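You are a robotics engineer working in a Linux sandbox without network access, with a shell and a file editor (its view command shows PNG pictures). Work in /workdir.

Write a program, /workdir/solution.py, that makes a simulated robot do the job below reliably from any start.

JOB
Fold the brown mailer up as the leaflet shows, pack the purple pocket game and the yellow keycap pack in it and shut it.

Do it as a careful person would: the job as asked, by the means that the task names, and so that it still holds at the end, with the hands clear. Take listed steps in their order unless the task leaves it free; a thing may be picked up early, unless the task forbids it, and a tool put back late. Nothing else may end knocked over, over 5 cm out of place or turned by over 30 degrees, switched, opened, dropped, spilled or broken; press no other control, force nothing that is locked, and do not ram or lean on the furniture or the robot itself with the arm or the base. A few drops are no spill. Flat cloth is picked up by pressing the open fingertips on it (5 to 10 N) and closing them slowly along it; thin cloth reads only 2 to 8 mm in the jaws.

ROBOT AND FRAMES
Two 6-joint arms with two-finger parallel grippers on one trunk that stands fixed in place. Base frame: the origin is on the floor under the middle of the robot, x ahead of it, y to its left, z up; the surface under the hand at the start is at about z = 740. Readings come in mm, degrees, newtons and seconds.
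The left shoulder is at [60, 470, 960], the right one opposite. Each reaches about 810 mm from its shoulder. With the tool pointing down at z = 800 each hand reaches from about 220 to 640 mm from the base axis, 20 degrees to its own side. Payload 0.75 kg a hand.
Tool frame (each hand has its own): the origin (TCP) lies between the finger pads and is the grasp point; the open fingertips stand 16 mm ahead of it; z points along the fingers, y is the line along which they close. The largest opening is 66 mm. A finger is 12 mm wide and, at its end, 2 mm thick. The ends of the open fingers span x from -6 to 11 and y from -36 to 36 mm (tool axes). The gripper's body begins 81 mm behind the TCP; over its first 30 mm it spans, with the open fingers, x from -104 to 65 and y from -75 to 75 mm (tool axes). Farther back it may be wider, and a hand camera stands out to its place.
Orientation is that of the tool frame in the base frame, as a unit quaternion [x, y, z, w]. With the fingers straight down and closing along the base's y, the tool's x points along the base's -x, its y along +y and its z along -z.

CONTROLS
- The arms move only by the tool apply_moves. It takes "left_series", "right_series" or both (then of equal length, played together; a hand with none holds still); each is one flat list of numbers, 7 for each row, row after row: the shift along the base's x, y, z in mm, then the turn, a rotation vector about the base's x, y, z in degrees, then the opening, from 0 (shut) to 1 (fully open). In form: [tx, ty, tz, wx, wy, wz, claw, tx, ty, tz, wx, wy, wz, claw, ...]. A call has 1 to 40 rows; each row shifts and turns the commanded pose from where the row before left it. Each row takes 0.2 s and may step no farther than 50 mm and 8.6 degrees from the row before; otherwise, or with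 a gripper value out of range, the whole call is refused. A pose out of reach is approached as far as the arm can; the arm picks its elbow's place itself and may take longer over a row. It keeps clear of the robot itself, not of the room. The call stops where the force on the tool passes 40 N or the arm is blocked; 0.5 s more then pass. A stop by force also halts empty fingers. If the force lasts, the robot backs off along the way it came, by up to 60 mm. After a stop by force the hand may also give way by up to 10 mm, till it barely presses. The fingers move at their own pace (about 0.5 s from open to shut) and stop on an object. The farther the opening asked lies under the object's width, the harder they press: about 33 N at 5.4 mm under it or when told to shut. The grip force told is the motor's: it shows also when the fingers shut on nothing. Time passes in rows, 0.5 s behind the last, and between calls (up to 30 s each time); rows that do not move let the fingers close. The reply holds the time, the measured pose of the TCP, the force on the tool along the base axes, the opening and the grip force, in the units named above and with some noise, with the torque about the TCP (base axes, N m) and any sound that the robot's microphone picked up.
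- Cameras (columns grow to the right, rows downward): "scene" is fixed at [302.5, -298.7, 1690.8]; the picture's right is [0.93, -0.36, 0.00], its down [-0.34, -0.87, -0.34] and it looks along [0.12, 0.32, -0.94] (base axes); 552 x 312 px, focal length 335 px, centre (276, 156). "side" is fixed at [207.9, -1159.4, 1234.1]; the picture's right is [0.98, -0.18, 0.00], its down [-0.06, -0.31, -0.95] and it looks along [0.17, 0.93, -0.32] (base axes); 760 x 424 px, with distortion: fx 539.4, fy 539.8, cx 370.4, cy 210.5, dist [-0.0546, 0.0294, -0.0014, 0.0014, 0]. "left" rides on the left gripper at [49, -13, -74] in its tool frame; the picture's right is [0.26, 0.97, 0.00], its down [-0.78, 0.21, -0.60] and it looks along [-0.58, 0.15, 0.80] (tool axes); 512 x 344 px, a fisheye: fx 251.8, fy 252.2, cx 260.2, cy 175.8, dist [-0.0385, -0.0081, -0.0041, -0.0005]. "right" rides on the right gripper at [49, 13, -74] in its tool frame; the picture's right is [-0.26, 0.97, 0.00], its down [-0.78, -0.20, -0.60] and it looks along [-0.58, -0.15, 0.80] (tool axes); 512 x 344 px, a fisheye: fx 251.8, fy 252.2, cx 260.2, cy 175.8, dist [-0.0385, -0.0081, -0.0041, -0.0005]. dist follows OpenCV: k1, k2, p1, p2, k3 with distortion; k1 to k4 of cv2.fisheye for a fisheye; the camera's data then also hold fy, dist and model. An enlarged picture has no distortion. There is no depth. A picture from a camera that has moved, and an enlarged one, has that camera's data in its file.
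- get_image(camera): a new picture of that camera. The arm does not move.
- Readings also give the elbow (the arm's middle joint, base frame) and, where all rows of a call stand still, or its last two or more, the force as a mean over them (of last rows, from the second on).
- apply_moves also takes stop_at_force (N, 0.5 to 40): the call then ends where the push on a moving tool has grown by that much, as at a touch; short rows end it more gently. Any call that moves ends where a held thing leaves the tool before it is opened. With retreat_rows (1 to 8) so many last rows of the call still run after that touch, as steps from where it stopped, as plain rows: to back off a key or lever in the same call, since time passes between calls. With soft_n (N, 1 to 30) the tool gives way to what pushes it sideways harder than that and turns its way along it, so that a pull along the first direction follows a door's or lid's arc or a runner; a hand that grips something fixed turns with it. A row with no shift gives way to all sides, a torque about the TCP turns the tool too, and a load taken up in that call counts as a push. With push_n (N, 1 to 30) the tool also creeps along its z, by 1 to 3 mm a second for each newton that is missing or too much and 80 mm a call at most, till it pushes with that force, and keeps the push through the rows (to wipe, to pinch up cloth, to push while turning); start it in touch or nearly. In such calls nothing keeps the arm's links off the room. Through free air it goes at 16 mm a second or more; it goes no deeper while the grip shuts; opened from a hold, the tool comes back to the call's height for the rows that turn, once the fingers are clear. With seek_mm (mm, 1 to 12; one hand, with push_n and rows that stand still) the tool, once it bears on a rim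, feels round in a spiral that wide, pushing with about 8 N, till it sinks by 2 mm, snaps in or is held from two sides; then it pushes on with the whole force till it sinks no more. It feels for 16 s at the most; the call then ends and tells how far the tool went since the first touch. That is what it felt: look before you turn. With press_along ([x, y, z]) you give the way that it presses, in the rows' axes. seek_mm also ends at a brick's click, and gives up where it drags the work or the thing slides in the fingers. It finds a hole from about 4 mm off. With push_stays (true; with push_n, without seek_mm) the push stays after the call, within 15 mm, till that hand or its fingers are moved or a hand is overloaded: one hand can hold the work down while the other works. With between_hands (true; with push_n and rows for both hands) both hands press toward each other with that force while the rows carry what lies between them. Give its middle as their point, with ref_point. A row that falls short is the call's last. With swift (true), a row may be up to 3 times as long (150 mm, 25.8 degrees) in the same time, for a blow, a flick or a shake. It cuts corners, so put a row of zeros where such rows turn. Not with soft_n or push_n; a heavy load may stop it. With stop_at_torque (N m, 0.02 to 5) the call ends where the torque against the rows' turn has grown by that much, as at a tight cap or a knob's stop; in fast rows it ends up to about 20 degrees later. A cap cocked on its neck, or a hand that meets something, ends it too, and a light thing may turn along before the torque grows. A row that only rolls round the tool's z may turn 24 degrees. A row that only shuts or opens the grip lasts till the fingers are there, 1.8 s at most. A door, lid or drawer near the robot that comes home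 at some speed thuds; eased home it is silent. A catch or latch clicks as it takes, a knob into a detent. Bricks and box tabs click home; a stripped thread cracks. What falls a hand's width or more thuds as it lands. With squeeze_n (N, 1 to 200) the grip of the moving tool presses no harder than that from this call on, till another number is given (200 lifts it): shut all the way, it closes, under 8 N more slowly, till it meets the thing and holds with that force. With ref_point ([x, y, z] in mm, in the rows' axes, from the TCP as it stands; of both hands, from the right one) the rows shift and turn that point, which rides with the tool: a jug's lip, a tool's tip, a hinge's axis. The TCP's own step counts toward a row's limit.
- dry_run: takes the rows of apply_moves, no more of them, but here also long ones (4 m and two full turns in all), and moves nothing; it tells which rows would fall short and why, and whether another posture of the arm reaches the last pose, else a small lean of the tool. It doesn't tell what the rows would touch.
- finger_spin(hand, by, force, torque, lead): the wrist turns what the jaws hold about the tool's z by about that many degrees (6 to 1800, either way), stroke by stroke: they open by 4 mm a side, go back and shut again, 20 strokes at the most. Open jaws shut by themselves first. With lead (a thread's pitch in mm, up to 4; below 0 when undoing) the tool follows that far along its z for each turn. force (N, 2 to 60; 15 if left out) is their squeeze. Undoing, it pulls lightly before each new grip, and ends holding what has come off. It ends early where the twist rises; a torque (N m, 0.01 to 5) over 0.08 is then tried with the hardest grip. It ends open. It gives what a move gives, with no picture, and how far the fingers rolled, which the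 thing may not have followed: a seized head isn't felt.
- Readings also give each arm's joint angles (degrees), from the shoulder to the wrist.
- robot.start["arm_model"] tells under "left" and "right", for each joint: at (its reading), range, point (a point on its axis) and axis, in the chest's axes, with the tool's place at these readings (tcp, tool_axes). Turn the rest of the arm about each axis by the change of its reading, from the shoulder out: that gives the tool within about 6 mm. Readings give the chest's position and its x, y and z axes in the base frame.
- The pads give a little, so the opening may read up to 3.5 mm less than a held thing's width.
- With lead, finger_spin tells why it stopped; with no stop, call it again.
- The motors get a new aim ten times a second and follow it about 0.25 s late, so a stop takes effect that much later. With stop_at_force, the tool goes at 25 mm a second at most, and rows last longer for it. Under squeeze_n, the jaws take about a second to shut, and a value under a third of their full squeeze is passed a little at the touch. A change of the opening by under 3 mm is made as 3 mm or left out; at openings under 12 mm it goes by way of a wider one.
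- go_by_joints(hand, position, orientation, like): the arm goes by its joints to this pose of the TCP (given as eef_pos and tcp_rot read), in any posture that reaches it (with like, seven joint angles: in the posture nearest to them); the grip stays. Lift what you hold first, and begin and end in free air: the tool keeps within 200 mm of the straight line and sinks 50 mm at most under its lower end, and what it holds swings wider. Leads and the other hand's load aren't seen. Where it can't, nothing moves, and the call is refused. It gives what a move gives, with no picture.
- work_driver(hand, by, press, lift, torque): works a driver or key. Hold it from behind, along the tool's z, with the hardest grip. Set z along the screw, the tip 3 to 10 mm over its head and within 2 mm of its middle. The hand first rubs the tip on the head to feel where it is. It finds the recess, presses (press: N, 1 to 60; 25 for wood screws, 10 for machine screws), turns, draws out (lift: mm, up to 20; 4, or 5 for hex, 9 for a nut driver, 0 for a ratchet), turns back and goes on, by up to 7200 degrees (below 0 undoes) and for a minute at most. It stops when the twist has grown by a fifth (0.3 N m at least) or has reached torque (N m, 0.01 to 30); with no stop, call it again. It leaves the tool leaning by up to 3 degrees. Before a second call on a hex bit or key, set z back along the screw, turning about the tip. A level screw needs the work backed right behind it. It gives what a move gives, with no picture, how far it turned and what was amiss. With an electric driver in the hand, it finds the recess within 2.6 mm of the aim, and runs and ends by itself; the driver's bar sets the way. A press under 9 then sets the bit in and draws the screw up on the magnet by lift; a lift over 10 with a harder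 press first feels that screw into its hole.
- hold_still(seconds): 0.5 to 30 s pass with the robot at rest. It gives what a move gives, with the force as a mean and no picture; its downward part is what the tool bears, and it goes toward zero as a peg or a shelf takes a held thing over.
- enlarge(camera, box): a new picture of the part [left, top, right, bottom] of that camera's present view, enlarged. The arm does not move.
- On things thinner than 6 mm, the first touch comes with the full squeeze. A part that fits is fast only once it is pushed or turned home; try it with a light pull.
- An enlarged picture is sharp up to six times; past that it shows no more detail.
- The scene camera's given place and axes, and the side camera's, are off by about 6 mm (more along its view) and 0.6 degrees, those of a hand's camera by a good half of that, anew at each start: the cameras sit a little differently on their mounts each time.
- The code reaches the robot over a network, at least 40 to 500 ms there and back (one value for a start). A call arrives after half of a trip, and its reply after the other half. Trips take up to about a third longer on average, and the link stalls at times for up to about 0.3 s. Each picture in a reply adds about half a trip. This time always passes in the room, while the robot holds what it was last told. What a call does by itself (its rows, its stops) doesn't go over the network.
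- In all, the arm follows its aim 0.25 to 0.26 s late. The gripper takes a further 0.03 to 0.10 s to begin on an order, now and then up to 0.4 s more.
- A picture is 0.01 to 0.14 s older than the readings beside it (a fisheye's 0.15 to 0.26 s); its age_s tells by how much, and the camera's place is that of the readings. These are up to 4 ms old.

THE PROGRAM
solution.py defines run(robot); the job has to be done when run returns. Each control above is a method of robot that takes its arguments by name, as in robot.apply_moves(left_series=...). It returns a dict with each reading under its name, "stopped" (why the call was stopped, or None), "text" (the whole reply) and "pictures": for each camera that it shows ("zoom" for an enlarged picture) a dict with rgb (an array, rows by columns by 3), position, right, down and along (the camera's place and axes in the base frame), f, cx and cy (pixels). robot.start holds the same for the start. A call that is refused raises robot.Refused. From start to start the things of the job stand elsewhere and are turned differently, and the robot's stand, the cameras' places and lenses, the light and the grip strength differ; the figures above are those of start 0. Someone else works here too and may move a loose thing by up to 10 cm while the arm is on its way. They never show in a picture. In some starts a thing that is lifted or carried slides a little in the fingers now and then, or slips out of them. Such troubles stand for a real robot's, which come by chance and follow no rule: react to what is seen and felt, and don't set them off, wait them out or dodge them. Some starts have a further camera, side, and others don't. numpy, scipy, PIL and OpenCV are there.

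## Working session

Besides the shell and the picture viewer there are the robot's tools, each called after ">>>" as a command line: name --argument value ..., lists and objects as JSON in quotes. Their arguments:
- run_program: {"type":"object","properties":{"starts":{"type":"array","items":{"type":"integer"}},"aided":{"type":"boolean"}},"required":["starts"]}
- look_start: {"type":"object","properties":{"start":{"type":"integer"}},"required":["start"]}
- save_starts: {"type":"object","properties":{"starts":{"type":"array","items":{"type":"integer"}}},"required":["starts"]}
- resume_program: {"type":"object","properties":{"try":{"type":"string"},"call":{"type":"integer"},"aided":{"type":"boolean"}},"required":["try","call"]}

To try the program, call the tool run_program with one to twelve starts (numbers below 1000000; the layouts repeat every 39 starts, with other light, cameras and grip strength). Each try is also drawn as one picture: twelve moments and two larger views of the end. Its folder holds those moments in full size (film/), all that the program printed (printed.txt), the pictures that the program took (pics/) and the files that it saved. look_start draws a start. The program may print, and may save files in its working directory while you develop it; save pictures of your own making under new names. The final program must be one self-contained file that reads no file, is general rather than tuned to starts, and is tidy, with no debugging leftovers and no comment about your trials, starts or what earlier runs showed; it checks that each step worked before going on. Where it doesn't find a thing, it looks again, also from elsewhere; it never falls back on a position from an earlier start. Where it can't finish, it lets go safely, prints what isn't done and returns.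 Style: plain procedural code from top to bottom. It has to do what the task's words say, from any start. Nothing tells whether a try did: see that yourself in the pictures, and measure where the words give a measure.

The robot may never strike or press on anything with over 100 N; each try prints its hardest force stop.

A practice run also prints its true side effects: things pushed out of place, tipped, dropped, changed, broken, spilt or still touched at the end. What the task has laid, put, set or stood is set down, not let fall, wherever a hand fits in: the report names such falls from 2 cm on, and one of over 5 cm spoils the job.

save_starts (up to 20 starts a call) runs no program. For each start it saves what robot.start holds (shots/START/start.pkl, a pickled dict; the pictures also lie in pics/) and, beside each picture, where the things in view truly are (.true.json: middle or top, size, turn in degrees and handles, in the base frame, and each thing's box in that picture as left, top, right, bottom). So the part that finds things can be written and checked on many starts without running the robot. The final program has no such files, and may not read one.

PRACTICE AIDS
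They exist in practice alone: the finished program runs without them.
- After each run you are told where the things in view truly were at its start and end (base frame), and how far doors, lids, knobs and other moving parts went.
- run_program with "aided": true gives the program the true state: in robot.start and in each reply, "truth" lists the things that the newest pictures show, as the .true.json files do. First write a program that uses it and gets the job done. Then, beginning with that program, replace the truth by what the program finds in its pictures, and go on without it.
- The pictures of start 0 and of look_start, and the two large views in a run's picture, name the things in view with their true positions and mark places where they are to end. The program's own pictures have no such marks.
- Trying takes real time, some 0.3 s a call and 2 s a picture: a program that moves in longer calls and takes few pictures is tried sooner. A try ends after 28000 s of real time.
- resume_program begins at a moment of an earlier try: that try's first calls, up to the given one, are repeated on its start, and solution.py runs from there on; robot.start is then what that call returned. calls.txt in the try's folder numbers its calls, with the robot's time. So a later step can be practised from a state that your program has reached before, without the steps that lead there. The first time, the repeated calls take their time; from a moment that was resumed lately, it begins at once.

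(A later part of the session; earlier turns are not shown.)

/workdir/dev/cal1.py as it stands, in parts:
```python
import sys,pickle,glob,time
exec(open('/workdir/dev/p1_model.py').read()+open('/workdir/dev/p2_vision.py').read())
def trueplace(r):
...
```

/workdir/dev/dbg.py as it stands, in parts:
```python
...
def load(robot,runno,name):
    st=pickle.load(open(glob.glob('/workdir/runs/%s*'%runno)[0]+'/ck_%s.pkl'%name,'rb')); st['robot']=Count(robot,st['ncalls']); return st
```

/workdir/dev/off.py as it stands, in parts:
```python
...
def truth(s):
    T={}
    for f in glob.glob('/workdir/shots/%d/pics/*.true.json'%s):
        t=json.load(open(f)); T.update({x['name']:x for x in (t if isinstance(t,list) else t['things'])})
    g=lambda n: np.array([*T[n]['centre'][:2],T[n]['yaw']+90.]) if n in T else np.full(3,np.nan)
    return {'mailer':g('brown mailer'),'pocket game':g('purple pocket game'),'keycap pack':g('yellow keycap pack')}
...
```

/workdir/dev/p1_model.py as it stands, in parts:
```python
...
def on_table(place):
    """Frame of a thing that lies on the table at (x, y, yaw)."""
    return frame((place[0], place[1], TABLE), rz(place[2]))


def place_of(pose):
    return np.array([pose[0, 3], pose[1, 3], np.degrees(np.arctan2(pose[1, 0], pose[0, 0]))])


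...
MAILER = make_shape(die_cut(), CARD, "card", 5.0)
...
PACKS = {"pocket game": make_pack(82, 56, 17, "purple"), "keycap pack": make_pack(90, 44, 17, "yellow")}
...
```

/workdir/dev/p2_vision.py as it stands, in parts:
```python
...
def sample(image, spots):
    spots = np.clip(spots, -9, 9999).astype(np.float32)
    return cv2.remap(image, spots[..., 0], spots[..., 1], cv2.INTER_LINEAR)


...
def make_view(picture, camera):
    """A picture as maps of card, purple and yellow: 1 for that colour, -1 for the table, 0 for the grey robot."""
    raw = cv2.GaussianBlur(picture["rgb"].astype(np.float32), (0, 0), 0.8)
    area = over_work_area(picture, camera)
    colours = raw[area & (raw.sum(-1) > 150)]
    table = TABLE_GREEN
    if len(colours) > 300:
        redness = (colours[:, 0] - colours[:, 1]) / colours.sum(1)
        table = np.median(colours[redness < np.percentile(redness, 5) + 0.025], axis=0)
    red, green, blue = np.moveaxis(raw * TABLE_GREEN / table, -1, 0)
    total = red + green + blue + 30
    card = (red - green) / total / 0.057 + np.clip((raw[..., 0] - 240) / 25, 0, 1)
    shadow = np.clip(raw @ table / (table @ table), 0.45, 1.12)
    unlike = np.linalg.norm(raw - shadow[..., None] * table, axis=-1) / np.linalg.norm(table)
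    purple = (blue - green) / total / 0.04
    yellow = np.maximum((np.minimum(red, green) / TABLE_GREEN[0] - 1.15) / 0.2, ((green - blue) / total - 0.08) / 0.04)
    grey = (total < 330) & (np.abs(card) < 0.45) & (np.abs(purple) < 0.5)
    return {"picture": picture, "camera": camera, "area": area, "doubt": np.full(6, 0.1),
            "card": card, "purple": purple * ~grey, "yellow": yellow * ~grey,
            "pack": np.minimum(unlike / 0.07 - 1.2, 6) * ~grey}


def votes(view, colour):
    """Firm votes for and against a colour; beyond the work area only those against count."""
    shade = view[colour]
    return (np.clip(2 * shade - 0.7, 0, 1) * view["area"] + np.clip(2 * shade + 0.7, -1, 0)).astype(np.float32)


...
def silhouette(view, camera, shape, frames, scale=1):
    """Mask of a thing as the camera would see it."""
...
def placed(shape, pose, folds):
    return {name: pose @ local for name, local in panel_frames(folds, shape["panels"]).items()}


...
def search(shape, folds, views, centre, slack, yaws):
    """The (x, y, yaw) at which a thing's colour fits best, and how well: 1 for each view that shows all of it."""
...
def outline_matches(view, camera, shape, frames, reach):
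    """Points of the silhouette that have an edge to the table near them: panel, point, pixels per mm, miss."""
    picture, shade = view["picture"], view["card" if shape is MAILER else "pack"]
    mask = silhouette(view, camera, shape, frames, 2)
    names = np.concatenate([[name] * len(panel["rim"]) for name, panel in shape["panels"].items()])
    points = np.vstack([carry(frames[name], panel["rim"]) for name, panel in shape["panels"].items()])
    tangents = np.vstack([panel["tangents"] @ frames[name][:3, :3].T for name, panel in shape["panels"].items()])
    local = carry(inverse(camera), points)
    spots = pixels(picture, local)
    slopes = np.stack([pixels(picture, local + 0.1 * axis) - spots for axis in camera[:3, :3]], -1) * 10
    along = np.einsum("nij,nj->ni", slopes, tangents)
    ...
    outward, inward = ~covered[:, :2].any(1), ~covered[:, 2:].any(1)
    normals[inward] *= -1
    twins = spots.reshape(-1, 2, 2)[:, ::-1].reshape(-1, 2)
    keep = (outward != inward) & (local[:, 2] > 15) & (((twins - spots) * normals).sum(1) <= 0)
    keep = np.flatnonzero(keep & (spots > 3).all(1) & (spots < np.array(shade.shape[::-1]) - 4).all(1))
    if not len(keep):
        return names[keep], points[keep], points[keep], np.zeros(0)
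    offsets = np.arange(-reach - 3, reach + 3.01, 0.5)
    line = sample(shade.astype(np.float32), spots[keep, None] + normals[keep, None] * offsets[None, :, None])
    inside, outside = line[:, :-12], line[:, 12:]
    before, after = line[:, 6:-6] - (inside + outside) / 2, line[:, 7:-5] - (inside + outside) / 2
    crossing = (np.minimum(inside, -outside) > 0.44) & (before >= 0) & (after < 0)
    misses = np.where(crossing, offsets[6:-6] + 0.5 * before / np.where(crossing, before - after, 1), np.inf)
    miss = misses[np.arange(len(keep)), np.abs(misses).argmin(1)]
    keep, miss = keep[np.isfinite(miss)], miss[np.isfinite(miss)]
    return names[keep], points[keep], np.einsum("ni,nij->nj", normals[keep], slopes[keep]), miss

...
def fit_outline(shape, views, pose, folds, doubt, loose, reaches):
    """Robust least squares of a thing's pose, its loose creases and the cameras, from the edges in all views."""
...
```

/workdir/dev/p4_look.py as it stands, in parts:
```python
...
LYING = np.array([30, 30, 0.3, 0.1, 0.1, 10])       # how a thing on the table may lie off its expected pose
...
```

View /workdir/dev/m.png

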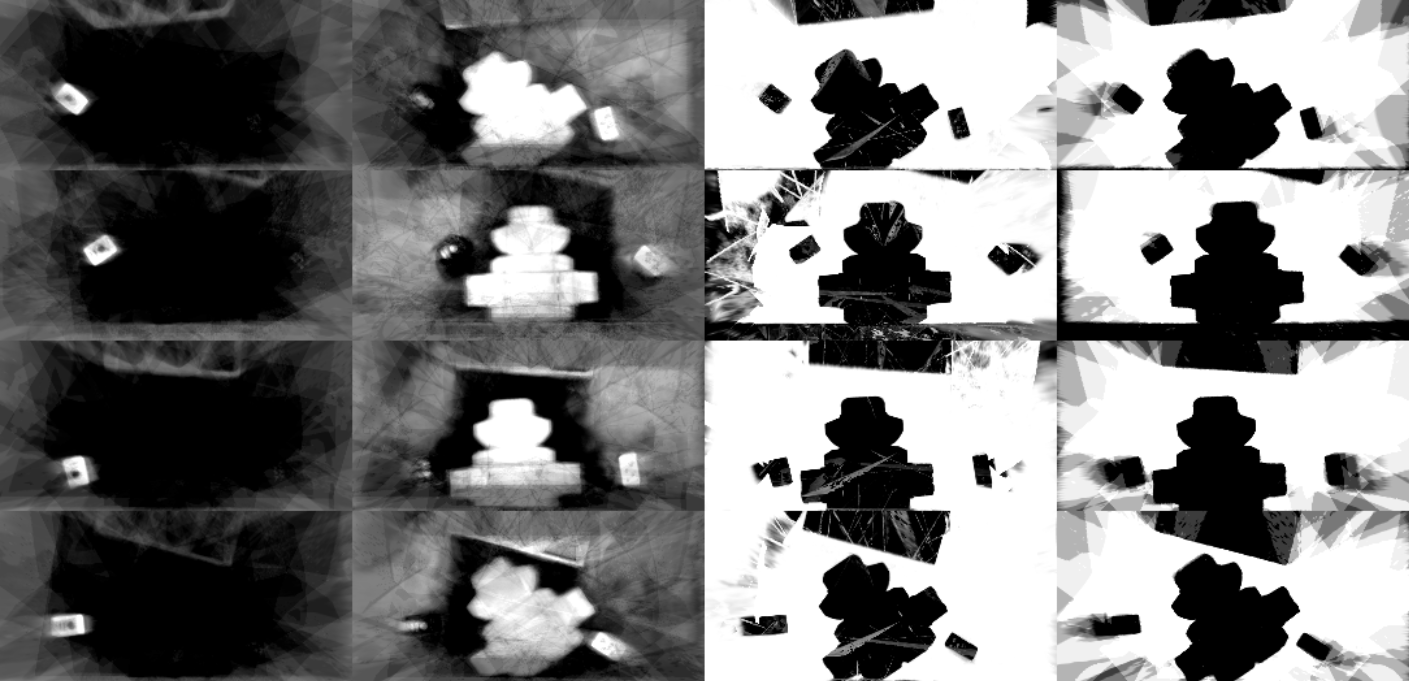

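```bash
cd /workdir/dev; python3 - <<'E'
s=open('p2_vision.py').read()
a=s.index("    shadow = np.clip"); b=s.index("def votes")
s=s[:a]+'''    purple = (blue - green) / total / 0.04
    yellow = np.minimum(2 * card + 0.9, 2 - purple)
    grey = (total < 330) & (np.abs(card) < 0.45) & (np.abs(purple) < 0.5)
    return {"picture": picture, "camera": camera, "area": area, "card": card,
            "purple": np.minimum(purple, 3) * ~grey, "yellow": np.clip(yellow, -1.2, 2) * ~grey}


'''+s[b:]
s=s.replace('view["card" if shape is MAILER else "pack"]','view[shape["colour"]]').replace("sample(shade.astype(np.float32),","sample(shade,")
open('p2_vision.py','w').write(s)
s=open('p4_look.py').read()
s+='''

# ---------------------------------------------------------------- the packs and the free table

def find_pack(state, name, views, near=None):
    """Updates a pack's place from the views, searching the whole work area or only near a place."""
    shape, frames = PACKS[name], placed(MAILER, on_table(state["place"]), state["folds"])
    if shape["colour"] == "yellow":
        covers = [cv2.dilate(silhouette(view, view["camera"], MAILER, frames), np.ones((5, 5))) for view in views]
        views = [{**view, "yellow": np.where(cover, np.float32(-0.4), view["yellow"])} for view, cover in zip(views, covers)]
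    centre, slack = (np.array([400, 0]), (220, 520)) if near is None else (near, (140, 140))
    place, score = search(shape, {}, views, centre, slack, range(0, 180, 10))
    fitted = fit_outline(shape, views, on_table(place), {}, LYING, {}, (8, 5, 3, 2, 2))
    state["dev"] = score, fitted["hits"], np.sqrt(np.diag(fitted["spread"])[[0, 1, 5]])  # DEV
    if score < 0.45 or fitted["hits"] < 30:
        return False
    state["packs"][name] = place_of(fitted["pose"])
    return True
'''
open('p4_look.py','w').write(s)
E
cat > t.py <<'E'
exec(open('/workdir/dev/off.py').read().split('if __name__')[0])
for s in (13,20,21,24):
    st,V=pickle.load(open('/tmp/v%d.pkl'%s,'rb')); V=[{**make_view(v['picture'],v['camera']),**v} for v in V]; T=truth(s); ims=[]
    for name,shape in PACKS.items():
        t0=time.time(); ok=find_pack(st,name,V); ref=st['packs'][name]; e=ref-T[name]-(st['place']-T['mailer']); e[2]=(e[2]+90)%180-90
        print(s,name,ok,e,st['dev'],round(time.time()-t0,1)); o=[]
        for v in V:
            ok=find_pack(st,name,[v],ref); e=st['packs'][name]-ref; e[2]=(e[2]+90)%180-90
            if st['dev'][0]>.3: o.append('%s %.2f/%d %s'%(v['name'][:2],*st['dev'][:2],e if ok else '-'))
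        print('    ',' | '.join(o))
E
python3 t.py
```

```text
13 pocket game True [ 0.1 -0.9  0.5] (6.11340856552124, 762, array([0.4, 0.3, 0.3])) 0.3
     le 0.72/98 [0.7 1.1 0.4] | ri 0.67/76 [3.4 6.  1.7] | le 0.40/46 - | ri 0.56/55 [-14.9   8.5  88.4] | le 0.35/37 - | le 0.30/33 - | ri 0.63/46 [-14.3   5.2  87.8] | le 0.66/60 [-0.8  0.3 -0.1] | ri 0.54/56 [  6.5 -16.1 -65.3] | sc 0.78/84 [-0.9  0.3 -0.2] | si 0.66/99 [ 0.7 -0.6 -0.1] | le 0.52/34 [-4.1 15.5 89.8]
13 keycap pack True [-0.7  0.4 -0.1] (6.652887344360352, 839, array([0.4, 0.4, 0.3])) 0.3
     le 0.56/37 [ 27.2 -15.2  89.2] | ri 0.76/65 [-0.4  0.7 -0.1] | le 0.44/43 - | ri 0.72/91 [ 0.3 -1.1  0. ] | ri 0.46/43 [-0.2 -0.1 -0.2] | le 0.56/51 [ 28.6 -14.6  85.4] | ri 0.79/23 - | le 0.40/78 - | ri 0.47/13 - | sc 0.73/19 - | si 0.47/20 - | le 0.55/64 [0.7 0.6 0.3] | ri 0.52/35 [-0.4  2.4 -1.5]
20 pocket game True [-0.6 -0.4  0.7] (6.282665252685547, 801, array([0.4, 0.4, 0.3])) 0.3
     le 0.61/56 [ 2.3 -0.1 -0.2] | ri 0.53/89 [4.4 4.2 0. ] | le 0.64/60 [-2.1  0.5 -0.7] | ri 0.51/43 [21.  -0.5 89.1] | le 0.80/76 [-2.  -0.3 -1.7] | le 0.67/43 [ 1.2  0.  -0.2] | ri 0.47/82 [4.8 5.6 0.4] | le 0.38/40 - | ri 0.46/43 [ 23.2  -1.  -89. ] | sc 0.79/90 [ 0.6  0.6 -1.4] | le 0.69/87 [-1.8 -0.9 -0.3] | ri 0.44/58 -
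20 keycap pack True [ 40.5 618.6  66. ] (4.1922078132629395, 250, array([0.7, 0.6, 1.3])) 0.3
     le 0.40/13 - | ri 0.63/25 - | le 0.60/26 - | ri 0.56/39 [-25.   39.2   8.3] | le 0.47/19 - | le 0.53/26 - | ri 0.60/49 [-0.4  2.4  1.5] | le 0.42/14 - | ri 0.48/21 - | sc 0.48/26 - | le 0.51/36 [-121.1   12.6   35. ] | ri 0.43/29 -
21 pocket game True [ 2.5 -0.9  0.2] (5.281723976135254, 640, array([0.4, 0.4, 0.4])) 0.3
     le 0.56/65 [1.3 0.9 0.1] | ri 0.47/35 [ 6.8 15.7 87.4] | le 0.60/66 [ 2.3  1.  -1.3] | ri 0.63/80 [-0.   1.3  6.4] | ri 0.59/33 [12.8 -0.3 44.6] | le 0.46/45 [-0.8  1.1 -0.1] | ri 0.60/37 [-9.6 -6.1 -0.1] | sc 0.71/102 [ 0.5 -0.7 -0.4] | si 0.81/104 [ 0.6 -0.7  0.5] | ri 0.70/69 [ 2.3  1.7 -1.2]
21 keycap pack True [-2.6  1.9 -0.4] (5.014978885650635, 752, array([0.4, 0.4, 0.3])) 0.3
     le 0.53/35 [ 26.3 -17.1  89.3] | ri 0.68/82 [-0.4  0.   0. ] | le 0.47/91 [ 8.4  5.5 -8. ] | ri 0.69/60 [-3.  -1.9  2.6] | le 0.38/33 - | le 0.47/108 [ 4.3 11.9 -3.1] | ri 0.39/23 - | sc 0.83/56 [2.1 1.4 0.3] | si 0.85/96 [ 0.3 -0.1  0.4] | le 0.53/36 [ 25.6 -19.4  67.3] | ri 0.51/33 [46.6 60.6 21.6]
24 pocket game True [ 3.8  0.5 -0.1] (5.208845138549805, 673, array([0.4, 0.4, 0.4])) 0.3
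     le 0.63/69 [ 1.2 -0.4  1.3] | ri 0.48/67 [ 3.4  2.3 -0.2] | le 0.48/40 [0.7 0.1 0.8] | ri 0.65/82 [ 2.4 -0.8  2.9] | ri 0.55/62 [0.  2.3 3.9] | le 0.52/45 [0.5 0.9 0.5] | ri 0.65/67 [-0.  -3.9 -1.8] | sc 0.46/50 [-0.5 -1.   1. ] | si 0.75/92 [-3.3  1.7  0.9] | ri 0.52/78 [ 0.9  0.4 -3.8]
24 keycap pack True [-2.1  2.   0.4] (6.125144004821777, 619, array([0.5, 0.5, 0.4])) 0.3
     le 0.50/26 - | ri 0.77/46 [-0.8  0.5  0.3] | le 0.52/69 [-1.3 -7.7  1.7] | ri 0.72/93 [ 1.1 -2.6 -0. ] | le 0.46/47 [3.1 4.5 5.4] | ri 0.58/23 - | le 0.46/64 [-1.1 -4.4 -5.1] | ri 0.55/4 - | sc 0.61/34 [ 2.9  1.  -0.6] | si 0.34/9 - | le 0.66/71 [1.8 2.4 0.2] | ri 0.56/55 [-0.5  1.4 -0.4]
```

```bash
cd /workdir/runs; for r in 026 027 028 042 057 059 061; do echo "== $r"; grep -hE "^(hook|pinch|fork|up|grip|hold|over|drag|slid|top)" ${r}_*/printed.txt | cut -c1-190 | head -14; done; cat ../dev/e11.py | head -30; cat ../dev/e25.py
```

```text
== 026
hold   l [-24 133   2] [ 36 133   3] w 59.9 0.2 f [ 2 -3 14] [16] [317 -15 742] 2.0 t0 lt:1 
slid   l [-31 132   2] [ 29 131   2] w 59.7 0.1 f [-2 -5 18] [16] [300 -68 742] 2.0 t0 lt:1 
hook right wing (59.5 3.1) (124.0 0.6) (66.3 2.8) (120.1 0.8) (64.2 3.9) (108.3 28.3) 35.0 rest 14.8 [303. -66.   3.]
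fork   r [180 -96  12] [180 -85  23] w 15.8 0.6 f [-5 -4  2] [16] [303 -66 744] 3.0 t2 lfe:1 lbe:1 lo:1 lt:1 rw:22 
pinch  r [180 -89  18] [180 -87  19] w 2.1 18.3 f [-7 -2  2] [16] [303 -66 742] 3.0 t0 lfe:1 lbe:1 lt:1 lw:1 rw:41 
up     r [157 -94  69] [156 -93  70] w 2.1 17.8 f [ 1 -1 -1] [16] [299 -66 746] 1.0 t3 B:17 L:11 lfe:2 lbe:1 lo:2 lt:1 lw:1 rw:27 
up     r [117 -96 109] [115 -96 110] w 2.1 18.2 f [ 7  1 -3] [16] [299 -66 744] 1.0 t2 B:49 L:9 lfe:1 lbe:1 lo:1 lt:1 lw:1 rw:9 
up     r [ 57 -95 126] [ 54 -95 126] w 2.3 18.5 f [ 4 -1 -2] [16] [299 -66 743] 1.0 t1 L:7 lfe:1 lbe:1 lo:0 lt:1 lw:1 
drag   r [ 54 -95 125] [ 52 -95 125] w 2.1 17.9 f [2 0 1] [16] [383  -5 743] 5.0 t1 L:8 lfe:1 lbe:1 lo:1 lw:1 rw:5 
drag   l [-17 139   2] [ 42 141   3] w 58.7 0.0 f [ 7  3 18] [16] [383  -5 743] 5.0 t1 L:8 lfe:1 lbe:1 lo:1 lw:1 rw:5 
over   r [ 14 -96 120] [ 12 -96 120] w 2.1 18.3 f [2 0 0] [16] [382  -5 743] 5.0 t1 L:5 lfe:1 lbe:1 lo:0 lw:1 rw:1 
over   r [-24 -97  99] [-25 -97  98] w 2.1 18.2 f [ 1 -3  0] [16] [382  -5 742] 4.0 t0 L:5 lbe:1 lw:1 rw:1 
over   r [-49 -97  73] [-50 -97  71] w 2.3 18.8 f [-3 -7  4] [16] [382  -5 741] 4.0 t0 L:11 lbe:-3 lw:1 rbe:-3 
== 027
hook front (50.1 2.6) (115.5 -0.1) (53.8 2.0) (111.5 -0.3) (52.6 3.2) (102.4 29.2) 31.1 rest 12.7 [381.  -5.   4.]
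fork   r [-84 -47  30] [-35 -47  43] w 50.5 1.4 f [-2  1 -2] [16] [397  -4 759] 11.0 t8 F:18 B:78 lfe:1 lbe:-1 lo:2 lt:4 li:1 lw:1 rbe:-1 
== 028
hold   l [-29 133   2] [ 31 133   2] w 59.7 0.3 f [ 4 -6 16] [16] [380  -4 742] 5.0 t0 B:77 lfe:1 lbe:-1 lt:1 li:0 lw:1 rw:4 
hook front (51.6 2.8) (117.5 0.1) (53.8 1.8) (111.7 -0.5) (52.0 2.6) (102.2 28.9) 31.2 rest 12.8 [380.  -3.   5.]
fork   r [-89 -47  27] [-39 -46  39] w 51.1 1.8 f [-4 -3 -2] [16] [391  -2 747] 9.0 t3 F:29 B:77 lfe:1 lbe:-1 lo:2 lt:1 lw:1 rbe:-1 
== 042
pinch  r [-55 -52  36] [-42 -53  36] w 12.5 0.9 f [ 0 -1 -2] [16] [380  -2 742] 5.0 t0 F:88 B:87 lfe:-6 lbe:-11 lt:1 lw:1 rfe:160 rbe:-11 
pinch  r [ 44 -54  37] [ 56 -54  37] w 12.3 0.5 f [ 5  1 -2] [16] [380  -2 742] 5.0 t0 B:86 lfe:-6 lbe:-11 lt:1 rfe:93 rbe:160 rw:6 
== 057
hold   l [-4 67  2] [ -5 127   4] w 60.2 2.0 f [ 4 -5 16] [16] [381  -4 741] 4.0 t0 F:87 B:87 lfe:89 lbe:89 lo:89 lt:80 li:98 lw:0 rt:1 rw:4 
hook right inner (142.4 1.7) (207.6 -1.1) (147.7 1.3) (199.8 -0.9) (146.1 2.5) (191.4 27.5) 30.7 rest 12.6 [380.  -2.   5.]
pinch  r [  6 -69  25] [  6 -80  24] w 10.8 16.3 f [-1  0  0] [16] [381  -1 741] 5.0 t0 F:88 lfe:89 lbe:89 lo:89 lt:80 li:98 rfe:89 rbe:89 ro:89 rt:69 ri:106 rw:4 
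== 059
grip   l [101 243   7] [ 53 215   6] w 55.5 13.4 f [-2  2  1]  
over   l [  0 -26  83] [ 0 29 83] w 55.5 12.6 f [ 0  2 -1]  
grip   r [ -26 -360    4] [   3 -391    4] w 42.8 12.8 f [7 4 4]  
over   r [ -2 -19  83] [-2 23 84] w 42.8 12.6 f [-2 -4  0]  
hold   r [ -6 -77  60] [-45 -77  60] w 39.7 0.1 f [ 2  3 12] [16] [382  -2 742] 5.0 t0 F:89 B:89 lo:89 lt:80 lw:0 rfe:89 rbe:89 ro:89 rt:84 ri:94 rw:4 
pinch  l [ 57  52 179] [ 60  52 179] w 2.5 10.0 f [ 3 -1  0] [16] [382  -2 742] 5.0 t0 F:89 B:89 L:-2 T:0 lt:80 lw:0 rfe:89 rbe:89 ro:89 rt:84 ri:94 rw:4 
top    l [ 39  52 148] [ 38  52 150] w 2.5 7.8 f [ 0 -1 -1] [16] [382  -3 741] 5.0 t0 F:89 L:0 T:119 lt:80 li:98 lw:0 rfe:89 rbe:89 ro:89 rt:84 ri:94 rw:4 
pinch  l [ 59  45 108] [ 46  45 108] w 12.7 0.1 f [3 0 0] [16] [367   2 742] 15.0 t0 F:89 B:91 L:2 T:68 lt:80 lw:7 rfe:89 rbe:89 ro:90 rt:84 ri:94 rw:4 
== 061
hold   l [-46  68  56] [-8 68 56] w 38.6 0.2 f [-2 -5 22] [16] [383  -2 742] 5.0 t1 F:89 B:89 T:68 lfe:89 lbe:89 lo:89 lt:95 li:85 lw:0 rt:81 rw:4 
pinch  r [ 45 -47 106] [ 58 -47 106] w 13.7 1.3 f [-2 -4  1] [16] [385  -1 745] 5.0 t3 F:89 L:-1 lfe:89 lbe:89 lo:89 lt:95 li:85 lw:0 rbe:89 rt:81 ri:98 rw:150 
hold   r [ -6 -69  56] [-44 -68  56] w 38.2 0.3 f [ 2  5 22] [16] [386   2 742] 4.0 t1 F:89 B:90 L:1 T:68 lt:95 lw:0 rfe:89 rbe:89 ro:89 rt:95 ri:85 rw:87 
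pinch  l [ 59  44 108] [ 44  44 108] w 14.4 0.3 f [ 0  1 -1] [16] [387   1 744] 4.0 t2 F:89 L:-2 T:68 lbe:89 lt:93 lw:157 rfe:89 rbe:89 ro:89 rt:95 ri:85 rw:87 
def now(st,name): return tdict(st['reply'])[name.replace('wing','lid wing').replace('inner','inner wall')]['now']
def tipB(st,h,outward):
    H=inverse(on_table(st['place']))@hand_pose(st,h); w=st['reply'][h+'_width']; sg=np.sign(H[:3,1]@outward)
    return carry(H,(0,sg*w/2,0)).round(1)
def lift(st,h,o,H,name,edge,R,angle=38,P=9,N=5,gap=4,w=50):
    out=np.cross([0,0,1],PANELS[name][2]); e=np.array([*edge,0.5])
    B=lambda pt: finger_at(pt,R,w,-out)
    move(st,**{h:[at(st,shifted(B(e+out*gap),(0,0,30)),w)]}); press_down(st,h,B(e+out*gap),w,12); log=[tipB(st,h,out)]
    hold=lambda f: at(st,H,60,f*out+[0,0,-20])
    follow(st,{h:[at(st,B(e+out*gap*(1-k)),w,-out*P*k+[0,0,-12+(12-N)*k]) for k in (.25,.5,.75,1,1)],o:[hold(P*.6*k) for k in (.25,.5,.75,1,1)]},HANDS); log.append(tipB(st,h,out))
    def arc(a,n=0):
        T=about_crease(name,a); return at(st,B(carry(T,e)),w,-P*.8*T[:3,:3]@out+[0,0,-n])
    follow(st,{h:[arc(0,N/2)]+[arc(a) for a, in steps((0,),(angle,),count=10)]},HANDS); log.append(tipB(st,h,out)); a1=now(st,name)
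    rest(st,4); a2=now(st,name)
    pt=carry(about_crease(name,angle),e)
    follow(st,{h:[at(st,B(pt+out*d+[0,0,d*.4]),w) for d in (0,3,8,15,25)],o:[hold(0)]},HANDS)
    print(h[0],name,*log,a1,a2,'rest',now(st,name),trueplace(st['reply']),st['reply']['stopped'] or '')
def run(robot):
    robot=Count(robot); st=setup20(robot); p=lambda *a: P(st,*a)
    try:
        move(st,left=[row(p(0,420,260))],right=[row(p(0,-420,260))]); robot.get_image(camera='scene')
        for h,o in (HANDS,HANDS[::-1]):
            s=SIDE[h]; H=frame((0,-s*110,2),lean(o,33,0,90))
            move(st,**{o:[at(st,shifted(H,(0,-s*60,150)),60),at(st,shifted(H,(0,0,30)),60)]}); press_down(st,o,H,60,20)
            for n,u,e,l,kw in ((('wing',171,119.5,30,{}),('back ear',76,127.7,10,{}),('inner',0,201.7,30,{})) if s>0 else
              (('wing',171,119.5,45,{}),('back ear',76,127.7,20,dict(P=7,N=3)),('inner',0,201.7,10,{}))):
                move(st,**{h:[at(st,frame((u,s*(e-27),110),lean(h,l)),50)]})
                lift(st,h,o,H,h+' '+n,(u,s*e),lean(h,l),**kw)
                move(st,**{h:[at(st,frame((u,s*(e),110),lean(h,l)),50)]})
            move(st,**{h:[row(p(0,s*420,260))],o:[at(st,shifted(H,(0,-s*30,100)),60),row(p(0,-s*420,260))]})
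def run(robot):
    st=load(robot,'056','a')
    try:
        st['place']=trueplace(st['reply'])
        lift(st,'right',(0,0,90)); move(st,right=[at(st,frame((-10,-185,110),lean('right',0,-3,180)),66)])
        hold_floor(st,'left')
        roll_side(st,'right')
        lift(st,'left',(0,0,90)); ck(st,'a')
        move(st,left=[at(st,frame((-20,260,150),lean('left',10)),66)],right=[at(st,frame((-20,-260,150),lean('right',10)),66)]); ck(st,'b')
        snap(st,'a','scene',(0,0,60),170); snap(st,'b','side',(0,0,80),170)
    finally: dump()
```

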